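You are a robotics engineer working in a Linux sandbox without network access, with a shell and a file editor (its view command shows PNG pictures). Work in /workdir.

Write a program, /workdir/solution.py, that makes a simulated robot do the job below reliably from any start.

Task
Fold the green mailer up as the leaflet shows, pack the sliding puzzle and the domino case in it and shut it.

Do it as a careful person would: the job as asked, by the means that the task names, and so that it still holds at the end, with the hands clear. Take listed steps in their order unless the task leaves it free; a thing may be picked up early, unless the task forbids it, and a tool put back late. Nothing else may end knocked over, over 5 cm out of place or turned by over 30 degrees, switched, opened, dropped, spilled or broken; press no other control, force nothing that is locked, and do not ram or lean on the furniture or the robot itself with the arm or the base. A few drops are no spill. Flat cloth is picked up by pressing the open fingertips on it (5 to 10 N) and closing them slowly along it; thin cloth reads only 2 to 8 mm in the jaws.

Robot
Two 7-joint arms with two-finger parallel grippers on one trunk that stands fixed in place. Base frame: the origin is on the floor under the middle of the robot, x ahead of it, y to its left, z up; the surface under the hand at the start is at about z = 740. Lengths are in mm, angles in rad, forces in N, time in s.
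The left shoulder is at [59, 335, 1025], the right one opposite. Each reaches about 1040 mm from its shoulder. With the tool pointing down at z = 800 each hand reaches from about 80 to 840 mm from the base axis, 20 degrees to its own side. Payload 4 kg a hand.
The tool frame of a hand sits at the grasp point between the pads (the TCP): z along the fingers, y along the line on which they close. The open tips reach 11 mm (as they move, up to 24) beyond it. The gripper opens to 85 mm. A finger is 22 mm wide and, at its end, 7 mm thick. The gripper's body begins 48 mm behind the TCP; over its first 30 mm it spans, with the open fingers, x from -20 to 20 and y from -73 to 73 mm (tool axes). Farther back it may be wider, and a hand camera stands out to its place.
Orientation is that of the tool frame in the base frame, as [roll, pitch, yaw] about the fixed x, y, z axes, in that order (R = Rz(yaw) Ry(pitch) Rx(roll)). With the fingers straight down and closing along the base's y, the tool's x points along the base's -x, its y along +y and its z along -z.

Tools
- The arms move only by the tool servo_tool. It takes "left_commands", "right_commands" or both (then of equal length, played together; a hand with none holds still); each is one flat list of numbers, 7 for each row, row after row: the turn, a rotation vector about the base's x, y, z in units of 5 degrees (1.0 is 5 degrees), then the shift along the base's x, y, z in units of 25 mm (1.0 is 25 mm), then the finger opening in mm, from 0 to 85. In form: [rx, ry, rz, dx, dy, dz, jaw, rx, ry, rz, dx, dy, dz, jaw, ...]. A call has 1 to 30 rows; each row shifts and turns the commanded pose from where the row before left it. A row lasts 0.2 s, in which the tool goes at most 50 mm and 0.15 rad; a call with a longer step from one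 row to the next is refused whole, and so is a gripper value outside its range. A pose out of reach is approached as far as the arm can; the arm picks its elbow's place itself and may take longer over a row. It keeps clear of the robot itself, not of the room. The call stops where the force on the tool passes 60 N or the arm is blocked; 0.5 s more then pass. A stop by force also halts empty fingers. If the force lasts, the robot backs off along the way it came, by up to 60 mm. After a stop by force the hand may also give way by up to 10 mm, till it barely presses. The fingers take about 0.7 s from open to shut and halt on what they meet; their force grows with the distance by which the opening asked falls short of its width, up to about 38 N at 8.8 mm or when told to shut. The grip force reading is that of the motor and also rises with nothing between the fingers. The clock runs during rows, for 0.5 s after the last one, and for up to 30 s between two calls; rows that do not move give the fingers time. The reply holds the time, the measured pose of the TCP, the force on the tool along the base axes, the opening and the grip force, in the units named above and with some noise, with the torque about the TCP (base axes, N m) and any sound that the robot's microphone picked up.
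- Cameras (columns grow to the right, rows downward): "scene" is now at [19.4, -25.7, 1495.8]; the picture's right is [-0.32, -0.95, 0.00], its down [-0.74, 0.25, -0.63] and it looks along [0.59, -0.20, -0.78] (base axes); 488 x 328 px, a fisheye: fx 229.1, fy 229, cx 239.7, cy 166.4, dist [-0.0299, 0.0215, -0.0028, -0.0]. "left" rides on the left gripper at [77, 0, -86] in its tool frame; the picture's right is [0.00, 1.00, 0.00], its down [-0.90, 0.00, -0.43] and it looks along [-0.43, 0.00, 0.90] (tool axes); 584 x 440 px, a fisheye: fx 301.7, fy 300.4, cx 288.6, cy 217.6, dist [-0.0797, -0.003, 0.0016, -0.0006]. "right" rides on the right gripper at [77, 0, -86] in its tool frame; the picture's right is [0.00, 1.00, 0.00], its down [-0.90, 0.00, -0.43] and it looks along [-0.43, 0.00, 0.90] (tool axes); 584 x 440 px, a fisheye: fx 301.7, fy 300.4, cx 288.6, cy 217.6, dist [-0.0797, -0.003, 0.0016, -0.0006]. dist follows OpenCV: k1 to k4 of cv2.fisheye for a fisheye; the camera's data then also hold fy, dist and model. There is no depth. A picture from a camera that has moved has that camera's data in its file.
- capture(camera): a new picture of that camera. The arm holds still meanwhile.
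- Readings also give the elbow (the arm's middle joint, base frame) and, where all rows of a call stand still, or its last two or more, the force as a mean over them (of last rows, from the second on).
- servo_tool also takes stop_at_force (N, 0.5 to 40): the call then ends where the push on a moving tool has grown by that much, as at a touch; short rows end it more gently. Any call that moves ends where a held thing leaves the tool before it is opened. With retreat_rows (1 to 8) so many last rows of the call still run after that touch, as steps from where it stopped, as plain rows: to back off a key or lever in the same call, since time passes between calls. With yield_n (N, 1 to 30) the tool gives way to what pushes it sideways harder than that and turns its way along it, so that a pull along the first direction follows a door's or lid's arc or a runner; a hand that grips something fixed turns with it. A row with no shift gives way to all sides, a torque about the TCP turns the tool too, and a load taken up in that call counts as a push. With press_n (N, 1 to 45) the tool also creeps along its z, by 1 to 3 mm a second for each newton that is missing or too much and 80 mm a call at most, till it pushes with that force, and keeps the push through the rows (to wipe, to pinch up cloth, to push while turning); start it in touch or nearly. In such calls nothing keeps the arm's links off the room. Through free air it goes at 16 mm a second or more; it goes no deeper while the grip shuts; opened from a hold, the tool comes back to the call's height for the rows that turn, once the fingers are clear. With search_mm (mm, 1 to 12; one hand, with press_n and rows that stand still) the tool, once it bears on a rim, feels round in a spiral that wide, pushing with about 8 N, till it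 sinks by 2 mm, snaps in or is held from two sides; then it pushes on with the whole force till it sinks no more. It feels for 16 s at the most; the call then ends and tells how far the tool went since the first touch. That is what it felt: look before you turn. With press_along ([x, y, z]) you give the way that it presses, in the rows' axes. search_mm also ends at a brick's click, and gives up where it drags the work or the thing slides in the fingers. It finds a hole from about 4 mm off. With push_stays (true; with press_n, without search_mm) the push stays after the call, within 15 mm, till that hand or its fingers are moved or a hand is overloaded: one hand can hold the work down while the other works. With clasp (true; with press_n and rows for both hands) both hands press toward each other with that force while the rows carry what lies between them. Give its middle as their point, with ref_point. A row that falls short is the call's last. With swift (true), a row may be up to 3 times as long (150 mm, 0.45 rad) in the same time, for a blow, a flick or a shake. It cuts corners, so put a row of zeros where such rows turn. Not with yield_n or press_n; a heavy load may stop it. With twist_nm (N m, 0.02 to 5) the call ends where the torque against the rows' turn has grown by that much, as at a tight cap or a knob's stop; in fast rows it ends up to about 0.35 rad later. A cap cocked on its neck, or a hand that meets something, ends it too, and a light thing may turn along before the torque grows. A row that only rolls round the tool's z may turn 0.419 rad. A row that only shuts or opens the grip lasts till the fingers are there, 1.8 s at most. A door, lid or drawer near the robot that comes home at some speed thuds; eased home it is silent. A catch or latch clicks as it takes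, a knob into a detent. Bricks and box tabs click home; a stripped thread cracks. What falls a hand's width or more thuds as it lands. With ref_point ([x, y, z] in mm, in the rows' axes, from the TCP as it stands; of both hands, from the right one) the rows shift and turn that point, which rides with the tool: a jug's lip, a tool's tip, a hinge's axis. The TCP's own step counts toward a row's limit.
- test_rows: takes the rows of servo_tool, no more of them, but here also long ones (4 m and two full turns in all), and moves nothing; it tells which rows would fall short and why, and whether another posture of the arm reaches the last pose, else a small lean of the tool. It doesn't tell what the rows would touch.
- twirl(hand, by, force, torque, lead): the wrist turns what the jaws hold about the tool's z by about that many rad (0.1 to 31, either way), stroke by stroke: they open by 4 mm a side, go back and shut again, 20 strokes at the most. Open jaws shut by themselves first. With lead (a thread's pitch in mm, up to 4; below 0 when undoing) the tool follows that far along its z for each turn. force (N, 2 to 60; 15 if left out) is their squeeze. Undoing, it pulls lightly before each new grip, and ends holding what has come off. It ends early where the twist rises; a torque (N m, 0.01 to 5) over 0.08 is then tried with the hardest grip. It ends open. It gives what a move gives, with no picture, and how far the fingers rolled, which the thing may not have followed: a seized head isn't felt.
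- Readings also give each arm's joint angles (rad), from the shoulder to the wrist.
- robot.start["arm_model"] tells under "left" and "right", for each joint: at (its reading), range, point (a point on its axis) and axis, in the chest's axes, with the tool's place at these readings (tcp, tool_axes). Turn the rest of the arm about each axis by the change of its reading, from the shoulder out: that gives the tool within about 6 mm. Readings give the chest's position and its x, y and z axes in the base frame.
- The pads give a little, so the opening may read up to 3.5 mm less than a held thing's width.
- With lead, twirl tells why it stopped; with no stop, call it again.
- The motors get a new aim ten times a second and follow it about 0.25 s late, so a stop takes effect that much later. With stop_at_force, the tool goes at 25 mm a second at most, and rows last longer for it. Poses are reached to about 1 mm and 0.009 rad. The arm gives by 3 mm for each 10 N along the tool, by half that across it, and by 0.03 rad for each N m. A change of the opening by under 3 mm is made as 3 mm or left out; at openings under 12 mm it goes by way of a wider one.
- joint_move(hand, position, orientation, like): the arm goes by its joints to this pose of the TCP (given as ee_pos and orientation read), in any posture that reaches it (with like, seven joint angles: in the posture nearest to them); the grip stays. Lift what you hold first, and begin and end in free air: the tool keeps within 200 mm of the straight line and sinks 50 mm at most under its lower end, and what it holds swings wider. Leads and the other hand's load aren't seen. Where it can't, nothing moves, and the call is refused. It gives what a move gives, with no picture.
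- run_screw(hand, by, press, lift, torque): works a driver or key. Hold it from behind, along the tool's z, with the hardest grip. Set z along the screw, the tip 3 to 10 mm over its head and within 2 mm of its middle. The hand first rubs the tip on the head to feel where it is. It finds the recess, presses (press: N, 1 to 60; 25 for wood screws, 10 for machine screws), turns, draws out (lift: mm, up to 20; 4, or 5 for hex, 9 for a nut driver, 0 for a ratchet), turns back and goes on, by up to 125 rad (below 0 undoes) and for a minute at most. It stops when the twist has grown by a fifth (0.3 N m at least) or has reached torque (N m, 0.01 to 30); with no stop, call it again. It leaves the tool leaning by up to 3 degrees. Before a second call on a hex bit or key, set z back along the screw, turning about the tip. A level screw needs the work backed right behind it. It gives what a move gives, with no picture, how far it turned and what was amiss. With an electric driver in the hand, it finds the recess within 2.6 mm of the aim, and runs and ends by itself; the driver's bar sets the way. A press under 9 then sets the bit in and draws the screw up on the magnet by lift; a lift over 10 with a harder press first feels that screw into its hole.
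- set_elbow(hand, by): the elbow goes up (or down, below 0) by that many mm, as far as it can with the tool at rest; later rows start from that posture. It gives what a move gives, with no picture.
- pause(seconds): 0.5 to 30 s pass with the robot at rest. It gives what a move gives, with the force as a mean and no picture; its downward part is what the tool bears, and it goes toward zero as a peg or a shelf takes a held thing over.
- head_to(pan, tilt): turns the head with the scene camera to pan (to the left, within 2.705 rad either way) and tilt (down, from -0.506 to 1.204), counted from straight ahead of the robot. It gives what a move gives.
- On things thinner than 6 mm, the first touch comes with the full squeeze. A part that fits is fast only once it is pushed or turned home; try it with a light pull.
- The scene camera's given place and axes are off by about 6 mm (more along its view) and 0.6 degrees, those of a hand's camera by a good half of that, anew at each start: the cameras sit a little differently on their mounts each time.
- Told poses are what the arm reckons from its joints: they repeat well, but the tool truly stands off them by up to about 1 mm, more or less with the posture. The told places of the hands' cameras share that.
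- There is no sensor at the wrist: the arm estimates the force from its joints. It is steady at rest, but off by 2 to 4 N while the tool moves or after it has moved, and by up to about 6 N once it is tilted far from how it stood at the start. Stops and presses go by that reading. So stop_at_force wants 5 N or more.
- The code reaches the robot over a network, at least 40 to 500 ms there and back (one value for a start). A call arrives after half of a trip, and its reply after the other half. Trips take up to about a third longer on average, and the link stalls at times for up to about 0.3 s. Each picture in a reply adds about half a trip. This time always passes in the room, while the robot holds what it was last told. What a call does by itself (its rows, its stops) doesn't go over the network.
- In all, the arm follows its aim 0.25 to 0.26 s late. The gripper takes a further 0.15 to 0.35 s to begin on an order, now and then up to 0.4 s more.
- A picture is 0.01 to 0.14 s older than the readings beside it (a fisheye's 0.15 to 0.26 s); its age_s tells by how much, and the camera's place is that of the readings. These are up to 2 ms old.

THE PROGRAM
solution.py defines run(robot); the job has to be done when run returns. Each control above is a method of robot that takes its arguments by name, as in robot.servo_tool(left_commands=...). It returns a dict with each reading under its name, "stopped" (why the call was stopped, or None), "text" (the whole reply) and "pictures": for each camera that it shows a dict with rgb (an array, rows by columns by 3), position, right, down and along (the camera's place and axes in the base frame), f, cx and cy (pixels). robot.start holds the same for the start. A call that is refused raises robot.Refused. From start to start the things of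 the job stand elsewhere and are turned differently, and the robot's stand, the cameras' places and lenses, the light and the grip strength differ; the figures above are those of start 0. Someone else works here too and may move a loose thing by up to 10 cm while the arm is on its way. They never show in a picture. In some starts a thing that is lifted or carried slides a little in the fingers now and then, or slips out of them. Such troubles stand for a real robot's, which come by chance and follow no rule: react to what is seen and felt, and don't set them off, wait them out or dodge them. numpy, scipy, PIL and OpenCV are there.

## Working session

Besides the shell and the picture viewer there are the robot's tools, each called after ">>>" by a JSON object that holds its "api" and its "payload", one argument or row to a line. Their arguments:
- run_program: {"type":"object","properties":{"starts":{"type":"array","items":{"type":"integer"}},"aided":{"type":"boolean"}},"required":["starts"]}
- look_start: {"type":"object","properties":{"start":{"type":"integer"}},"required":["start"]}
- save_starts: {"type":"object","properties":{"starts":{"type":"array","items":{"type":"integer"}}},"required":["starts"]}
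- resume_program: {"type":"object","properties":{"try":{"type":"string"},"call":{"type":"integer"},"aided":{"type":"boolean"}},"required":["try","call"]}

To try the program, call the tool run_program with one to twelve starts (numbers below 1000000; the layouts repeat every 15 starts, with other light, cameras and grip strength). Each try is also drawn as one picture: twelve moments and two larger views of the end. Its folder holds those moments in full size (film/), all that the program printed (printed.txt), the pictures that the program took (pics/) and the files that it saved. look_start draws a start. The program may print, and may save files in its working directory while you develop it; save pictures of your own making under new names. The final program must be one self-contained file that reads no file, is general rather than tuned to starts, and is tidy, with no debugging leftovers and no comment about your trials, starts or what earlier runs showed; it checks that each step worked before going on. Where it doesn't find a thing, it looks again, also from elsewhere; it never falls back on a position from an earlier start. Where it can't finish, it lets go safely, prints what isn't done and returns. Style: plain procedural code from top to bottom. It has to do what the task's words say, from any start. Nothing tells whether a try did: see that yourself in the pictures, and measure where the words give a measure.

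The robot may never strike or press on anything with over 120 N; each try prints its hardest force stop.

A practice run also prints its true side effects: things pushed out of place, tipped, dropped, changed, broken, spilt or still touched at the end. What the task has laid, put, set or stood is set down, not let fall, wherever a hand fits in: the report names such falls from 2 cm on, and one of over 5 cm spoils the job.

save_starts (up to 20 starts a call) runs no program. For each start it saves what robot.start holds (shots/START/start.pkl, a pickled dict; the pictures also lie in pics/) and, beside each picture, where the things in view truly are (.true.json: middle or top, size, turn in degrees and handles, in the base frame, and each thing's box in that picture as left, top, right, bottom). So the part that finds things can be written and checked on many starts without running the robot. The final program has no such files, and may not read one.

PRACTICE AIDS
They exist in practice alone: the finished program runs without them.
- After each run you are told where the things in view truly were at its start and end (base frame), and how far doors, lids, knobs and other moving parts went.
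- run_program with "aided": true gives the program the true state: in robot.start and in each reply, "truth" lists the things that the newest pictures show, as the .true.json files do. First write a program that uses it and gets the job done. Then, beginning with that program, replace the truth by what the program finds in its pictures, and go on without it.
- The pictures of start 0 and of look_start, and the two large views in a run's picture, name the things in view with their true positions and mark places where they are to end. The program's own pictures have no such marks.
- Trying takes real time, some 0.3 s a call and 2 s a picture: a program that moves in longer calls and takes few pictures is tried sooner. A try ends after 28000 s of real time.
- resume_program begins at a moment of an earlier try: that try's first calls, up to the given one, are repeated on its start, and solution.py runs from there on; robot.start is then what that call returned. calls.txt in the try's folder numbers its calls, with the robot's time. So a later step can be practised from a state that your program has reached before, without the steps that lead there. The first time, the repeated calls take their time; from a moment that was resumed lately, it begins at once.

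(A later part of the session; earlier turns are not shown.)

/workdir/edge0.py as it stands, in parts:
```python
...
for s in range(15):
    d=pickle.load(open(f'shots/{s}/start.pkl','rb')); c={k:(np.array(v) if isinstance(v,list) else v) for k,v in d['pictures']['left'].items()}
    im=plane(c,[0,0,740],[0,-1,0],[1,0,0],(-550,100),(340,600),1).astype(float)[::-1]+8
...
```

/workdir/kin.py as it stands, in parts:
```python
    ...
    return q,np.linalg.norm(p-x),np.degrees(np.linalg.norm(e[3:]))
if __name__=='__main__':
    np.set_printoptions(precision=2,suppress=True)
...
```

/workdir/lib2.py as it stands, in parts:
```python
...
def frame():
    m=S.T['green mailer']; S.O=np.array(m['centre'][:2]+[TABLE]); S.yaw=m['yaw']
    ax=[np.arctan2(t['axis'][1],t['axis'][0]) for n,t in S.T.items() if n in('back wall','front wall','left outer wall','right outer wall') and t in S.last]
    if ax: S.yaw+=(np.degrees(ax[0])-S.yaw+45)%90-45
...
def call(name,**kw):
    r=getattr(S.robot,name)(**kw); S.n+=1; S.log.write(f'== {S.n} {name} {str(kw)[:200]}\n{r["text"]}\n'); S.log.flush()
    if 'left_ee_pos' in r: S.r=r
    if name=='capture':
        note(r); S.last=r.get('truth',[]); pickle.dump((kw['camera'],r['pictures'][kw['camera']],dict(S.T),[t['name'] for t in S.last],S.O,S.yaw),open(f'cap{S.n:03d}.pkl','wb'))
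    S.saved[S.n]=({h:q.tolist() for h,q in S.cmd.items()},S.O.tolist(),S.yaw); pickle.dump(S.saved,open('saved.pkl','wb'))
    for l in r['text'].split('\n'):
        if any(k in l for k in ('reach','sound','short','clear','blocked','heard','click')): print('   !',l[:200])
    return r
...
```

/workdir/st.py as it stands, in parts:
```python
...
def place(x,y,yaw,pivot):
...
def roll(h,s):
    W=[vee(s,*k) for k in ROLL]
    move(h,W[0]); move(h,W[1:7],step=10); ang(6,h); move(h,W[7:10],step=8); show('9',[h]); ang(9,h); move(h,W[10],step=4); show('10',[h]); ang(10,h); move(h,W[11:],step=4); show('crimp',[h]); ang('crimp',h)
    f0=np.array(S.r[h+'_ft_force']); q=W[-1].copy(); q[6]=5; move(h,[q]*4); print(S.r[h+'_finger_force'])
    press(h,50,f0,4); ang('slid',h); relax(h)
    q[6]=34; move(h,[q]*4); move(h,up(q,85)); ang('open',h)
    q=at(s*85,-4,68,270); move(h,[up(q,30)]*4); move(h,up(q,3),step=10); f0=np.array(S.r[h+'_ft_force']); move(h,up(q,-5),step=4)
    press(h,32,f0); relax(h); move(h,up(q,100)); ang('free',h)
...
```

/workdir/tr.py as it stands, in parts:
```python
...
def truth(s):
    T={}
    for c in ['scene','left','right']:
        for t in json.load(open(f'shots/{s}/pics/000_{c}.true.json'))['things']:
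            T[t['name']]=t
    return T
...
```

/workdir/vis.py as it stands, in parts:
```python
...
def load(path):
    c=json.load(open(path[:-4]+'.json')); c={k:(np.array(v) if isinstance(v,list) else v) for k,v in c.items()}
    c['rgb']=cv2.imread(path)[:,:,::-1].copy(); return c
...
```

>>> {"api": "run_program", "payload": {
  "starts": [9,0],
  "aided": true
}}

```text
start 9: the program crashed; ended at 199 s after 89 calls; force stops 0; side effects: none; picture: runs/043_start9/film.png
truly, at the start (base frame, mm): green mailer middle [612.0, 146.0, 741.0], turned -85.0 degrees; sliding puzzle middle [639.0, -201.0, 754.0], turned -71.0 degrees; green mailer inside top [616.0, 146.0, 743.0], turned -85.0 degrees; domino case middle [740.0, -174.0, 754.0], turned -78.0 degrees; green mailer left front ear middle [519.0, 247.0, 741.0], turned to -0.0 degrees (shut 90.0, open 0.0); green mailer front wall middle [527.0, 138.0, 741.0], turned to -0.0 degrees (shut 90.0, open 0.0); green mailer left outer wall middle [602.0, 265.0, 741.0], turned to -0.0 degrees (shut 90.0, open 0.0); green mailer left wall top middle [599.0, 300.0, 741.0], turned to 0.0 degrees (shut 90.0, open 0.0); green mailer left inner wall middle [596.0, 334.0, 741.0], turned to 0.0 degrees (shut 90.0, open 0.0); green mailer left back ear middle [687.0, 262.0, 741.0], turned to 0.0 degrees (shut 90.0, open 0.0); green mailer right front ear middle [537.0, 30.0, 741.0], turned to -0.0 degrees (shut 90.0, open 0.0); green mailer back wall middle [698.0, 153.0, 741.0], turned to -0.0 degrees (shut 90.0, open 0.0); green mailer right outer wall middle [623.0, 26.0, 741.0], turned to -0.0 degrees (shut 90.0, open 0.0); green mailer right wall top middle [626.0, -9.0, 741.0],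 turned to 0.0 degrees (shut 90.0, open 0.0); green mailer left lid wing middle [774.0, 260.0, 741.0], turned to 0.0 degrees (shut 90.0, open 0.0); green mailer right back ear middle [706.0, 44.0, 741.0], turned to 0.0 degrees (shut 90.0, open 0.0)
truly, at the end (base frame, mm): green mailer middle [586.0, 202.0, 741.0], turned -66.0 degrees; sliding puzzle middle [639.0, -201.0, 754.0], turned -71.0 degrees; green mailer inside top [590.0, 204.0, 743.0], turned -66.0 degrees; domino case middle [740.0, -174.0, 754.0], turned -78.0 degrees; green mailer left lid wing middle [604.0, 320.0, 857.0], turned to 1.3 degrees (shut 90.0, open 0.0); green mailer right lid wing middle [686.0, 137.0, 857.0], turned to 0.1 degrees (shut 90.0, open 0.0); green mailer left inner wall middle [509.0, 375.0, 742.0], turned to 0.0 degrees (shut 90.0, open 0.0); order board middle [692.0, -187.0, 742.0], turned -75.0 degrees; green mailer right inner wall middle [664.0, 30.0, 742.0], turned to -0.0 degrees (shut 90.0, open 0.0); green mailer left wall top middle [523.0, 344.0, 742.0], turned to 0.0 degrees (shut 90.0, open 0.0); green mailer left back ear middle [598.0, 327.0, 771.0], turned to -10.9 degrees (shut 90.0, open 0.0); green mailer tuck flap middle [652.0, 232.0, 937.0], turned to -0.0 degrees (shut 90.0, open 0.0); green mailer left front ear middle [486.0, 277.0, 771.0], turned to -9.5 degrees (shut 90.0, open 0.0); green mailer right wall top middle [650.0, 61.0, 742.0], turned to 0.0 degrees (shut 90.0, open 0.0); green mailer right front ear middle [575.0, 78.0, 771.0], turned to -9.5 degrees (shut 90.0, open 0.0); green mailer left outer wall middle [537.0, 312.0, 742.0], turned to 0.3 degrees (shut 90.0, open 0.0)
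truly, parts that move: green mailer left front ear turns from 90 (shut) to 0 (open) degrees: -0 at the start, -22 to -0 on the way, -9.5 at the end; green mailer front wall turns from 90 (shut) to 0 (open) degrees: -0 at the start, -0 to 144.3 on the way, 86 at the end; green mailer left outer wall turns from 90 (shut) to 0 (open) degrees: -0 at the start, -0 to 0.3 on the way, 0.3 at the end; green mailer left wall top turns from 90 (shut) to 0 (open) degrees: 0 at the start, 0 to 0 on the way, 0 at the end; green mailer left inner wall turns from 90 (shut) to 0 (open) degrees: 0 at the start, 0 to 0 on the way, 0 at the end; green mailer left back ear turns from 90 (shut) to 0 (open) degrees: 0 at the start, -27.9 to 0.1 on the way, -10.9 at the end; green mailer right front ear turns from 90 (shut) to 0 (open) degrees: -0 at the start, -22 to -0 on the way, -9.5 at the end; green mailer back wall turns from 90 (shut) to 0 (open) degrees: -0 at the start, -0 to 146.9 on the way, 85.1 at the end
0.0 | r [ -0.9 -39.7  11.2] F [-2.5 -3.  19.2] op 85.5
[55] under fw=1 bw=38 | box [0. 0. 1.] -68.0 0
deep | l [-58.2  23.1  35.8] F [ 2.3  9.4 15.9] op 0.0 | r [ -0.9 -39.8  11.2] F [-2.3 -3.  18.8] op 85.5
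[58] deep fw=1 lbe=-28 lid=-7 llw=1 bw=147 | box [0. 0. 1.] -68.0 0
[64] off llw=1 lbe=-11 fw=1 bw=87 | box [0. 0. 1.] -68.0 0
hold left 3 f0 [ 0.8 -0.9  1.5] e [-0.3  0.9 -0.8] cmd-q [ -4.6   0.9 -16.2] tip-q [ 0.2 -1.2 -0.7]
hold | l [-26.8  13.8   2.7] F [ 0.2  0.5 25.7] op 85.5
under | r [ -33.2 -112.1  -27.8] F [ 0.4 -1.5  1.9] op 0.0
right [1.4, 1.1, 0.48, 1.95, -0.13, -0.6, 2.34]
40 | l [-26.7  13.7   2.7] F [-0.1  0.3 25.9] op 85.5 | r [-29.  -99.6  20.9] F [-5.  -4.6 -2.8] op 0.0
deep | l [-27.8  18.    2.7] F [ 2.4  8.6 22.3] op 86.1 | r [  6.7 -16.3  29.3] F [  0.6 -26.1  15.9] op 0.0
[80] deep fw=144 bw=85 rfe=-22 lfe=-22 lbe=-11 rbe=-13 llw=1 | box [0.3 8.5 1. ] -65.0 0
[82] free fw=86 bw=85 lbe=-11 lfe=-10 rfe=-10 llw=1 rbe=-13 | box [0.3 8.5 1. ] -65.0 0
left [-0.9, 0.48, -0.86, 1.52, 0.38, 1.31, 2.76]
[ 0.6  0.3  0.1 -0.2  0.2 -0.3  0. ]
Traceback (most recent call last):
  File "solution.py", line 309, in run
    start_edge(); stage_a(); stage_b(); stage_c(); stage_d(); stage_e(); stage_f(); stage_g()
                                                              ~~~~~~~^^
  File "solution.py", line 207, in stage_e
    park('left'); park('right',0); grab('right'); carry('right',EDGE+25,200,-90); ears('left',-1); park('left',540); release('right'); park('right')
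                  ~~~~^^^^^^^^^^^
  File "solution.py", line 205, in park
    call('joint_move',hand=h,position=tcp(q).tolist(),orientation=Rot.from_matrix(axes(q)).as_euler('xyz').tolist(),like=like); S.cmd[h]=q; joints(h); print(measured(h,q[3])-q)
    ~~~~^^^^^^^^^^^^^^^^^^^^^^^^^^^^^^^^^^^^^^^^^^^^^^^^^^^^^^^^^^^^^^^^^^^^^^^^^^^^^^^^^^^^^^^^^^^^^^^^^^^^^^^^^^^^^^^^^^^^^^
  File "solution.py", line 38, in call
    r=getattr(S.robot,name)(**kw); S.n+=1; S.log.write(f'== {S.n} {name} {str(kw)[:200]}\n{r["text"]}\n'); S.log.flush()
Refused: it found no way there; nothing moved

start 0: the program ran to its end; ended at 24 s after 12 calls; force stops 0; side effects: none; picture: runs/043_start0/film.png
truly, at the start (base frame, mm): green mailer middle [533.0, 84.0, 741.0], turned -123.0 degrees; sliding puzzle middle [554.0, -200.0, 754.0], turned 170.0 degrees; green mailer inside top [536.0, 82.0, 743.0], turned -123.0 degrees; domino case middle [528.0, -302.0, 754.0], turned 163.0 degrees; order board middle [540.0, -253.0, 742.0], turned 166.0 degrees; green mailer left front ear middle [521.0, 221.0, 741.0], turned to -0.0 degrees (shut 90.0, open 0.0); green mailer front wall middle [461.0, 131.0, 741.0], turned to 0.0 degrees (shut 90.0, open 0.0); green mailer left outer wall middle [598.0, 184.0, 741.0], turned to -0.0 degrees (shut 90.0, open 0.0); green mailer left wall top middle [617.0, 214.0, 741.0], turned to 0.0 degrees (shut 90.0, open 0.0); green mailer left inner wall middle [636.0, 242.0, 741.0], turned to 0.0 degrees (shut 90.0, open 0.0); green mailer right inner wall middle [430.0, -75.0, 741.0], turned to 0.0 degrees (shut 90.0, open 0.0); green mailer right back ear middle [544.0, -54.0, 741.0], turned to 0.0 degrees (shut 90.0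, open 0.0); green mailer right lid wing middle [621.0, -93.0, 741.0], turned to 0.0 degrees (shut 90.0, open 0.0); green mailer right wall top middle [448.0, -46.0, 741.0], turned to 0.0 degrees (shut 90.0, open 0.0); green mailer left back ear middle [663.0, 129.0, 741.0], turned to 0.0 degrees (shut 90.0, open 0.0); green mailer right front ear middle [402.0, 39.0, 741.0], turned to -0.0 degrees (shut 90.0, open 0.0)
truly, at the end (base frame, mm): green mailer middle [533.0, 235.0, 742.0], turned -127.0 degrees; sliding puzzle middle [554.0, -200.0, 754.0], turned 170.0 degrees; green mailer inside top [536.0, 232.0, 743.0], turned -127.0 degrees; domino case middle [528.0, -302.0, 754.0], turned 163.0 degrees; green mailer left outer wall middle [605.0, 331.0, 742.0], turned to 0.0 degrees (shut 90.0, open 0.0); green mailer left wall top middle [626.0, 359.0, 742.0], turned to 0.0 degrees (shut 90.0, open 0.0); green mailer left back ear middle [666.0, 271.0, 742.0], turned to 0.0 degrees (shut 90.0, open 0.0); green mailer left inner wall middle [646.0, 386.0, 742.0], turned to -0.0 degrees (shut 90.0, open 0.0); green mailer left front ear middle [531.0, 373.0, 742.0], turned to 0.0 degrees (shut 90.0, open 0.0); green mailer back wall middle [602.0, 183.0, 742.0], turned to -0.0 degrees (shut 90.0, open 0.0); green mailer left lid wing middle [730.0, 213.0, 742.0], turned to 0.0 degrees (shut 90.0, open 0.0); green mailer front wall middle [464.0, 286.0, 742.0], turned to 0.0 degrees (shut 90.0, open 0.0); green mailer lid middle [669.0, 133.0, 742.0], turned to 0.0 degrees (shut 90.0, open 0.0); order board middle [540.0, -253.0, 742.0], turned 166.0 degrees; green mailer right back ear middle [535.0, 97.0, 742.0], turned to 0.0 degrees (shut 90.0, open 0.0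); green mailer right outer wall middle [461.0, 139.0, 742.0], turned to 0.0 degrees (shut 90.0, open 0.0)
truly, parts that move: green mailer left front ear turns from 90 (shut) to 0 (open) degrees: -0 at the start, -0 to -0 on the way, 0 at the end; green mailer front wall turns from 90 (shut) to 0 (open) degrees: 0 at the start, 0 to 0 on the way, 0 at the end; green mailer left outer wall turns from 90 (shut) to 0 (open) degrees: -0 at the start, -0 to -0 on the way, 0 at the end; green mailer left wall top turns from 90 (shut) to 0 (open) degrees: 0 at the start, 0 to 0 on the way, 0 at the end; green mailer left inner wall turns from 90 (shut) to 0 (open) degrees: 0 at the start, 0 to 0 on the way, -0 at the end; green mailer right inner wall turns from 90 (shut) to 0 (open) degrees: 0 at the start, 0 to 0 on the way, 0 at the end; green mailer right back ear turns from 90 (shut) to 0 (open) degrees: 0 at the start, 0 to 0 on the way, 0 at the end; green mailer right lid wing turns from 90 (shut) to 0 (open) degrees: 0 at the start, 0 to 0 on the way, 0 at the end
pose [533.  84. 740.] -123.2
hold left 1 f0 [-2.6 -2.2  2.3] e [ 0.3  0.3 -1.2] cmd-q [-1.1  1.3 -7.4] tip-q [ 0.8 -0.3 -0.5]
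pose [533. 235. 740.] -126.9
   ! left hand out of reach, approached as far as the arm can: row 4 (row 4: joint 6, 7 at its end (1 is at the shoulder); short by 39.0 mm and 0.035 rad)
left [-0.42, 1.47, -2.06, 1.08, 1.6, 2.05, 3.06]
```

```bash
cd /workdir
mkdir -p src && cat > src/10_model.py <<'E'
"""Fold the green mailer, pack the sliding puzzle and the domino case in it, and shut it.

Box frame: u points to the mailer's right, v to its back (the lid side), z up from the table; lengths are in
mm and angles in degrees. A hand's pose is [fingertip x, y, z, spin, lean x, lean y, jaw] in the base frame.
"""
from types import SimpleNamespace

import cv2
import numpy as np
from scipy.spatial.transform import Rotation

TABLE = 740.0
HANDS = ("left", "right")
SIDE = {"left": -1, "right": 1}
CARD = 2.6                      # thickness of the card
DOWN = np.diag([-1.0, 1.0, -1.0])

S = SimpleNamespace()           # what the program knows about the robot and the work


class Trouble(Exception):
    """A step could not be done."""


def sin(a):
    return np.sin(np.radians(a))


def cos(a):
    return np.cos(np.radians(a))


def about_z(a):
    return np.array([[cos(a), -sin(a), 0], [sin(a), cos(a), 0], [0, 0, 1]])


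def wrap(a, period=360):
    return (a + period / 2) % period - period / 2


def between(keys, a):
    """Interpolate the rows of a table by their first column."""
    keys = np.array(keys, float)
    return [np.interp(a, keys[:, 0], column) for column in keys.T[1:]]


# ---------------------------------------------------------------- the mailer's cut

def mirrored(outline):
    return [(-u, v) for u, v in outline][::-1]


def cut_pattern():
    """Each panel's parent, a point on its crease, the crease's direction and its outline in the flat blank."""
    halves = {
        "base": (None, 0, 1, [(88.2, -54.6), (88.2, 54.6)]),
        "front wall": ("base", -54.6, -1, [(0, -106), (7, -109), (10, -116.5), (85, -116.5), (85, -54.6)]),
        "back wall": ("base", 54.6, 1, [(85, 54.6), (85, 118.3)]),
        "lid": ("back wall", 118.3, 1, [(77, 118.3), (77, 223)]),
        "tuck": ("lid", 223, 1, [(71.5, 223), (71.5, 261), (66, 274), (53, 280)])}
    flaps = {
        "front ear": ("front wall", [(85, -114.5), (112, -113), (135, -99), (135, -60), (132, -57), (85, -57)]),
        "back ear": ("back wall", [(85, 57), (132, 57), (135, 60), (135, 99), (112, 113), (85, 115)]),
        "outer wall": ("base", [(88.2, -55.3), (151.4, -55.3), (151.4, 55.3), (88.2, 55.3)]),
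        "wall top": ("{} outer wall", [(151.4, -52), (158, -52), (158, 52), (151.4, 52)]),
        "inner wall": ("{} wall top", [(158, -52), (220, -48), (220, 48), (158, 52)]),
        "wing": ("lid", [(77, 120), (92, 123), (107, 133), (120, 148), (131, 165), (131, 198), (77, 216)])}
    panels = {name: (parent, (0, v, 0), (way, 0, 0), half + mirrored(half))
              for name, (parent, v, way, half) in halves.items()}
    for side, s in SIDE.items():
        for name, (parent, outline) in flaps.items():
            panels[f"{side} {name}"] = (parent.format(side), (s * outline[0][0], 0, 0), (0, -s, 0),
                                        outline if s > 0 else mirrored(outline))
    return panels


PANELS = cut_pattern()
CREASES = list(PANELS)[1:]


def folded(angles):
    """For each panel, the turn and shift that take its flat coordinates into the box frame."""
    places = {"base": (np.eye(3), np.array([0, 0, CARD / 2]))}
    for name in CREASES:
        parent, point, axis, _ = PANELS[name]
        turn, shift = places[parent]
        fold = cv2.Rodrigues(np.radians(angles.get(name, 0)) * np.array(axis, float))[0]
        places[name] = (turn @ fold, shift + turn @ (point - fold @ point))
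    return places


def on_panel(name, angles, u, v, out=0.0):
    """Box-frame point at a panel's flat coordinates, so far out from the middle of the card."""
    turn, shift = folded(angles)[name]
    return turn @ [u, v, -out] + shift


def to_base(points):
    return np.asarray(points, float) @ about_z(S.yaw).T + S.origin


def to_box(points):
    return (np.asarray(points, float) - S.origin) @ about_z(S.yaw)


E
cat > src/30_see.py <<'E'
# ---------------------------------------------------------------- seeing the mailer

def project(shot, points, mount=None):
    """Pixels of base-frame points; mount is the shift and turn by which the camera sits off its told place."""
    mount = S.mount[shot.name] if mount is None else mount
    d = ((points - shot.position) @ shot.axes.T - mount[:3]) @ cv2.Rodrigues(np.radians(mount[3:]))[0]
    r = np.hypot(d[..., 0], d[..., 1]) + 1e-9
    t = np.arctan2(r, d[..., 2])
    bent = t * np.polyval([*shot.dist[::-1], 1], t * t)
    return shot.centre + shot.focal * d[..., :2] * (bent / r)[..., None]


def sample(image, pixels):
    """The image's values at the given pixels; zero outside it."""
    flat = pixels.reshape(-1, 2).astype(np.float32)
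    grid = np.resize(flat, (len(flat) // 1000 + 1, 1000, 2))
    values = cv2.remap(image, grid, None, cv2.INTER_LINEAR).reshape(-1, *image.shape[2:])
    return values[:len(flat)].reshape(*pixels.shape[:-1], *image.shape[2:])


def as_shot(name, picture):
    """A picture with its camera's data and a map of how green each pixel is."""
    rgb = cv2.GaussianBlur(np.asarray(picture["rgb"], np.float32), (0, 0), 0.7)
    excess = rgb[..., 1] - (rgb[..., 0] + rgb[..., 2]) / 2
    green = (excess > 0.15 * rgb[..., 1] + 1.5) & (rgb[..., 1] > 1.08 * rgb[..., 0]) & (rgb[..., 1] > rgb[..., 2])
    return SimpleNamespace(
        name=name, rgb=rgb, excess=excess, green=green.astype(np.float32), position=np.array(picture["position"]),
        axes=np.array([picture["right"], picture["down"], picture["along"]]), dist=list(picture["dist"]),
        focal=np.array([picture["f"], picture["fy"]]), centre=np.array([picture["cx"], picture["cy"]]))


def rim_points():
    """Points along every panel's outline: the panel, the flat coordinates, and the outline's direction there."""
    rows = []
    for index, (_, _, _, outline) in enumerate(PANELS.values()):
        corners = np.array(outline, float)
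        for a, b in zip(corners, np.roll(corners, -1, axis=0)):
            length = np.linalg.norm(b - a)
            count = max(1, round(length / 4))
            rows += [(index, *(a + (b - a) * k / count), *(b - a) / length, k == 0) for k in range(count)]
    rows = np.array(rows)
    flat = np.zeros(len(rows))
    return rows[:, 0].astype(int), np.c_[rows[:, 1:3], flat], np.c_[rows[:, 3:5], flat], rows[:, 5] > 0


RIM_PANEL, RIM_POINT, RIM_WAY, RIM_CORNER = rim_points()
UNKNOWNS = ["x", "y", "yaw"] + CREASES + [(hand, k) for hand in HANDS for k in range(6)]


def known_state():
    return np.array([*S.origin[:2], S.yaw, *(S.angles[name] for name in CREASES), *S.mount["left"], *S.mount["right"]])


def keep_state(state):
    S.origin, S.yaw = np.array([*state[:2], TABLE]), float(state[2])
    S.angles = dict(zip(CREASES, map(float, state[3:])))
    S.mount.update(left=state[-12:-6], right=state[-6:])


def rim_pixels(shot, state, along=0.0):
    """Where the outline of each panel's nearer face falls in a picture."""
    places = folded(dict(zip(CREASES, state[3:]))).values()
    turns = about_z(state[2]) @ np.array([turn for turn, _ in places])
    shifts = np.array([shift for _, shift in places]) @ about_z(state[2]).T + [*state[:2], TABLE]
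    facing = np.sign(np.sum((shot.position - shifts) * turns[:, :, 2], axis=1))
    shifts += turns[:, :, 2] * facing[:, None] * CARD / 2
    points = np.einsum("nij,nj->ni", turns[RIM_PANEL], RIM_POINT + along * RIM_WAY) + shifts[RIM_PANEL]
    return project(shot, points, {"left": state[-12:-6], "right": state[-6:]}.get(shot.name))


def silhouette(shot, pixels):
    mask = np.zeros(shot.green.shape, np.uint8)
    for index in range(len(PANELS)):
        cv2.fillPoly(mask, [np.round(pixels[RIM_PANEL == index] * 16).astype(np.int32)], 1, shift=4)
    return mask.astype(np.float32)


def match_edges(shot, state, reach):
    """Pair the model's silhouette with green edges: the points, their normals, the edges, and the share found."""
    pixels = rim_pixels(shot, state)
    way = rim_pixels(shot, state, 1.0) - pixels
    normal = way[:, ::-1] * [1, -1] / (np.linalg.norm(way, axis=1, keepdims=True) + 1e-9)
    mask = silhouette(shot, pixels)
    ahead, behind = sample(mask, pixels + 2.5 * normal), sample(mask, pixels - 2.5 * normal)
    normal *= np.sign(behind - ahead)[:, None]
    in_view = np.all((pixels > 8) & (pixels < np.array(mask.shape[::-1]) - 8), axis=1)
    clear = sample(mask, pixels + 6 * normal) < 0.1
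    chosen = np.flatnonzero((np.abs(behind - ahead) > 0.9) & in_view & clear & ~RIM_CORNER)
    pixels, normal = pixels[chosen], normal[chosen]
    steps = np.arange(-reach - 3, reach + 3.1, 0.5)
    lines = pixels[:, None] + steps[None, :, None] * normal[:, None]
    green, excess = sample(shot.green, lines), sample(shot.excess, lines)
    drop = np.maximum(excess[:, 4:-8] - excess[:, 8:-4], 0) * ((green[:, :-12] > 0.7) & (green[:, 12:] < 0.3))
    steps = steps[6:-6]
    peak = steps[np.argmax(drop / (1 + (steps / reach) ** 2), axis=1)]
    weight = drop ** 2 * (np.abs(steps - peak[:, None]) <= 2)
    found = weight.sum(axis=1) > 0
    offset = weight[found] @ steps / weight[found].sum(axis=1)
    edges = pixels[found] + offset[:, None] * normal[found]
    return chosen[found], normal[found], edges, np.sum(np.abs(offset) < 2.5) / max(len(chosen), 40)


def fit(shots, state, spread):
    """Adjust the unknowns named in spread, each held to its present value that loosely, to the green edges."""
    free = [UNKNOWNS.index(name) for name in spread]
    prior, stiffness = state[free], 1 / np.array(list(spread.values()), float) ** 2
    state = state.copy()
    for reach in (24, 24, 16, 16, 10, 10, 6, 6, 4, 4):
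        matrix, pull, shares = np.diag(stiffness), stiffness * (prior - state[free]), []
        for shot in shots:
            points, normal, edges, share = match_edges(shot, state, reach)
            pixels = rim_pixels(shot, state)[points]
            miss = np.sum((edges - pixels) * normal, axis=1)
            slopes = np.array([np.sum((rim_pixels(shot, state + 0.1 * np.eye(len(state))[k])[points] - pixels)
                                      * normal, axis=1) / 0.1 for k in free])
            weight = 1 / (1 + (3 * miss / reach) ** 2) ** 2 / reach
            matrix += (slopes * weight) @ slopes.T
            pull += (slopes * weight) @ miss
            shares.append(share)
        state[free] += np.linalg.solve(matrix, pull)
    return state, min(shares)


def overlap(shot, state):
    """How well the model covers the green of a picture; other things may hide some of it."""
    return np.sum(silhouette(shot, rim_pixels(shot, state)) * (shot.green - 0.35))


def search_place(shot, state, reach, turn):
    """The place and yaw, within the given ranges, at which the model lies best on the green."""
    places = folded(dict(zip(CREASES, state[3:])))
    points = []
    for name, (_, _, _, outline) in PANELS.items():
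        corners = np.c_[outline, np.zeros(len(outline))]
        points += [(0.85 * corners + 0.15 * corners.mean(axis=0)) @ places[name][0].T + places[name][1]]
    points = np.vstack(points)
    shifts = np.arange(-reach, reach + 1, 12)
    grid = np.array([(state[0] + dx, state[1] + dy, TABLE) for dx in shifts for dy in shifts])
    green, candidates = cv2.GaussianBlur(shot.green, (0, 0), 3), []
    for yaw in state[2] + np.arange(-turn, turn + 1, 6):
        cover = sample(green, project(shot, grid[:, None] + points @ about_z(yaw).T)).sum(axis=1)
        candidates += [np.r_[grid[k, :2], yaw, state[3:]] for k in np.argsort(-cover)[:4]]
    return max(candidates, key=lambda candidate: overlap(shot, candidate))


def search_angles(shot, state, ranges):
    """Try each named crease through its range and keep the angle that covers the green best."""
    for name, (low, high) in ranges.items():
        k = UNKNOWNS.index(name)
        trials = [np.r_[state[:k], angle, state[k + 1:]] for angle in np.arange(low, high + 1, 5)]
        state = max([state] + trials, key=lambda trial: overlap(shot, trial) - 3 * abs(trial[k] - state[k]))
    return state


E
cat > tv.py <<'E'
import pickle,glob,time,sys
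exec(open('src/10_model.py').read()+open('src/30_see.py').read())
np.set_printoptions(precision=1,suppress=True,linewidth=200)
S.mount={k:np.zeros(6) for k in ('left','right','scene')}
def tname(n): return n.replace('lid wing','wing').replace('tuck flap','tuck')
def overlay(shot,state):
    im=np.clip(shot.rgb,0,255).astype(np.uint8)[:,:,::-1].copy(); px=rim_pixels(shot,state)
    for p in px: cv2.circle(im,tuple(np.round(p).astype(int).tolist()),0,(255,255,0),-1)
    for p in px[match_edges(shot,state,3)[0]]: cv2.circle(im,tuple(np.round(p).astype(int).tolist()),1,(0,0,255),-1)
    return im
def sheet(ims,n=3,path='v/m.png',size=None):
    ims=[cv2.resize(i,size or (584,440),interpolation=cv2.INTER_AREA) for i in ims]; ims+=[ims[0]*0]*(-len(ims)%n); cv2.imwrite(path,np.vstack([np.hstack(ims[i:i+n]) for i in range(0,len(ims),n)]))
if __name__=='__main__':
    from tr import truth
    ims=[]
    for s in range(15):
        m=truth(s)['green mailer']; d=pickle.load(open(f'shots/{s}/start.pkl','rb')); shot=as_shot('left',d['pictures']['left'])
        S.origin=np.array([570,150,740.]); S.yaw=-90; S.angles=dict.fromkeys(CREASES,0.)
        t=time.time(); st=search_place(shot,known_state(),240,180); t1=time.time()-t
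        sp={'x':20,'y':20,'yaw':10}; a,sh=fit([shot],st,sp); sp.update({('left',k):3.5 if k<3 else 0.35 for k in range(6)}); b,sh2=fit([shot],a,sp)
        tr=np.r_[m['centre'][:2],m['yaw']]; print(s,st[:3]-tr,a[:3]-tr,round(sh,2),b[:3]-tr,round(sh2,2),b[-12:-9],np.round(b[-9:-6],2).tolist(),round(t1,1),round(time.time()-t-t1,1)); ims.append(overlay(shot,b))
    sheet([ims[k] for k in (0,9)],2,size=(876,660))
E
python3 tv.py
```

```text
0 [ 1. -6.  3.] [ 0.2 -1.9 -0.2] 0.92 [-0.7 -1.8 -0.2] 0.92 [-0.  -0.   0.1] [0.12, 0.0, 0.0] 136.1 11.3<string>:145: RuntimeWarning: invalid value encountered in divide
<string>:179: RuntimeWarning: invalid value encountered in cast
/workdir/tv.py:8: RuntimeWarning: invalid value encountered in cast
  for p in px: cv2.circle(im,tuple(np.round(p).astype(int).tolist()),0,(255,255,0),-1)
Traceback (most recent call last):
  File "/workdir/tv.py", line 21, in <module>
    tr=np.r_[m['centre'][:2],m['yaw']]; print(s,st[:3]-tr,a[:3]-tr,round(sh,2),b[:3]-tr,round(sh2,2),b[-12:-9],np.round(b[-9:-6],2).tolist(),round(t1,1),round(time.time()-t-t1,1)); ims.append(overlay(shot,b))
                                                                                                                                                                                                ~~~~~~~^^^^^^^^
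  File "/workdir/tv.py", line 8, in overlay
    for p in px: cv2.circle(im,tuple(np.round(p).astype(int).tolist()),0,(255,255,0),-1)
                 ~~~~~~~~~~^^^^^^^^^^^^^^^^^^^^^^^^^^^^^^^^^^^^^^^^^^^^^^^^^^^^^^^^^^^^^
cv2.error: OpenCV(4.12.0) :-1: error: (-5:Bad argument) in function 'circle'
> Overload resolution failed:
>  - Can't parse 'center'. Sequence item with index 0 has a wrong type
>  - Can't parse 'center'. Sequence item with index 0 has a wrong type
```

View /workdir/v/m.png

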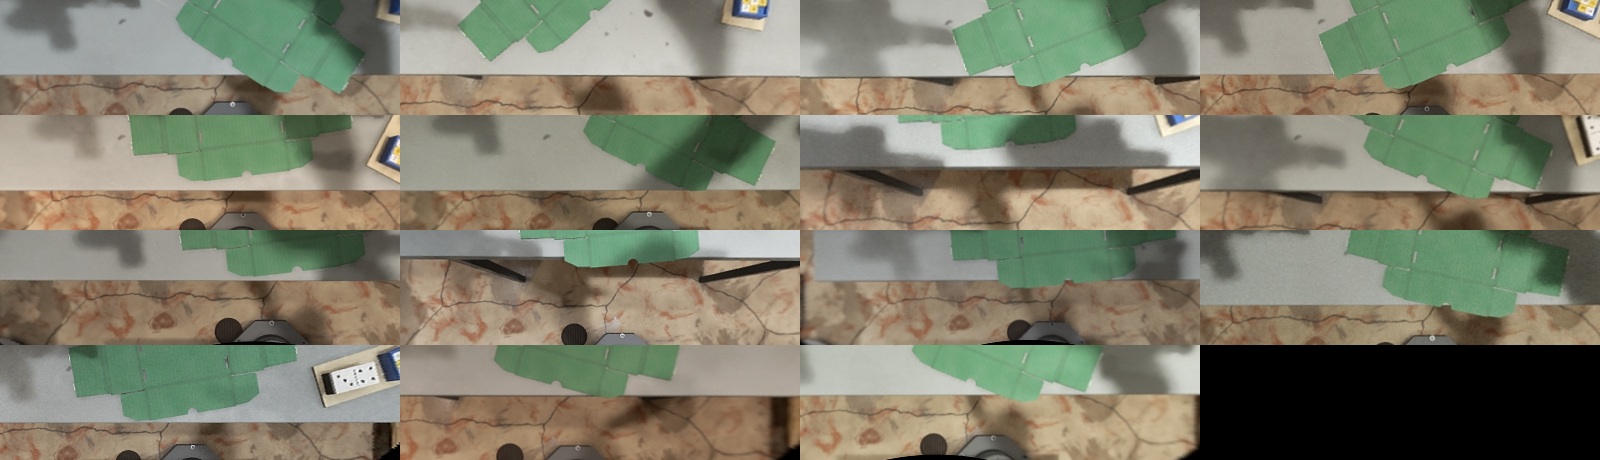

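```bash
cd /workdir && sed -i 's/\[(0, -106), (7, -109), (10, -116.5)/[(3, -106.5), (8, -110.5), (10, -116.5)/' src/10_model.py && timeout 500 python3 tv.py
```

```text
0 [ 1. -6.  3.] [ 0.2 -1.9 -0.2] 0.92 [-0.7 -1.7 -0.2] 0.92 [-0.  -0.   0.1] [0.12, 0.01, 0.0] 1.3 0.1
1 [0. 2. 0.] [ 0.1 -2.8 -0.4] 0.88 [ 1.2 -4.  -0.4] 0.88 [ 0.   0.4 -0.9] [-0.07, -0.14, -0.07] 1.2 0.1
2 [  0. -13.   3.] [-0.6 -5.4  0. ] 1.0 [-2.6 -3.7  0.1] 1.0 [-0.1 -1.5  3.3] [0.13, 0.25, 0.12] 1.1 0.1
3 [ 5. -4.  1.] [ 1.4  1.4 -0.2] 1.0 [ 2.4  0.4 -0.2] 1.0 [ 0.   0.6 -1.4] [-0.08, -0.1, -0.05] 1.0 0.1
4 [ 2.  6. -1.] [-1.2  1.1  0.1] 0.97 [-0.4  0.6  0.1] 0.97 [ 0.   0.4 -1. ] [-0.08, -0.06, -0.03] 1.2 0.1
5 [-1. -4.  2.] [-0.3 -0.9  0.1] 0.94 [ 0.6 -1.5  0.1] 0.94 [ 0.  -0.1  0.1] [-0.14, -0.08, -0.04] 1.2 0.1
6 [ 0. -8.  0.] [-3.5 -3.  -0.3] 0.92 [ 0.  -2.  -0.4] 0.93 [-0.   1.4 -3.2] [-0.21, 0.05, 0.03] 1.3 0.1
7 [ 5.  1. -2.] [-3.5 -0.8 -0.2] 0.89 [-0.7 -1.  -0.2] 0.9 [ 0.   2.1 -4.5] [-0.07, -0.09, -0.04] 1.2 0.1
8 [-1. -9. -1.] [-0.2 -4.7 -0.3] 0.9 [-3.6 -5.2 -0.1] 0.99 [ 0.  -2.1  4.7] [0.39, 0.06, 0.03] 1.2 0.1
9 [-6. -8.  1.] [-4.  -1.4 -0.3] 0.9 [-2.9 -2.6 -0.3] 0.91 [ 0.   0.8 -1.8] [-0.02, -0.2, -0.09] 1.1 0.1
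10 [0. 0. 0.] [ 0.4  0.8 -0.3] 0.92 [-1.5 -0.4 -0.2] 0.92 [ 0.  -2.   4.3] [0.15, -0.03, -0.02] 1.2 0.1
11 [3. 5. 0.] [-1.1 -0.1  0.4] 0.92 [-0.9 -1.5  0.4] 0.93 [ 0.   1.8 -3.7] [0.11, -0.13, -0.06] 1.5 0.1
12 [ 1. -2.  3.] [-4.7  0.4  0.4] 0.92 [-6.6 -1.7  0.5] 0.92 [ 0.1 -1.9  4. ] [0.23, -0.27, -0.13] 1.2 0.1
13 [ 1. -2. -3.] [-1.8 -2.5  0.2] 0.91 [-0.2 -2.9  0.2] 0.91 [ 0.   1.6 -3.4] [-0.02, -0.03, -0.01] 1.2 0.1
14 [ 2.  5. -2.] [-0.8 -1.4  0.4] 0.93 [ 0.7 -1.2  0.3] 0.94 [-0.   1.6 -3.4] [-0.06, 0.08, 0.04] 1.2 0.1
```

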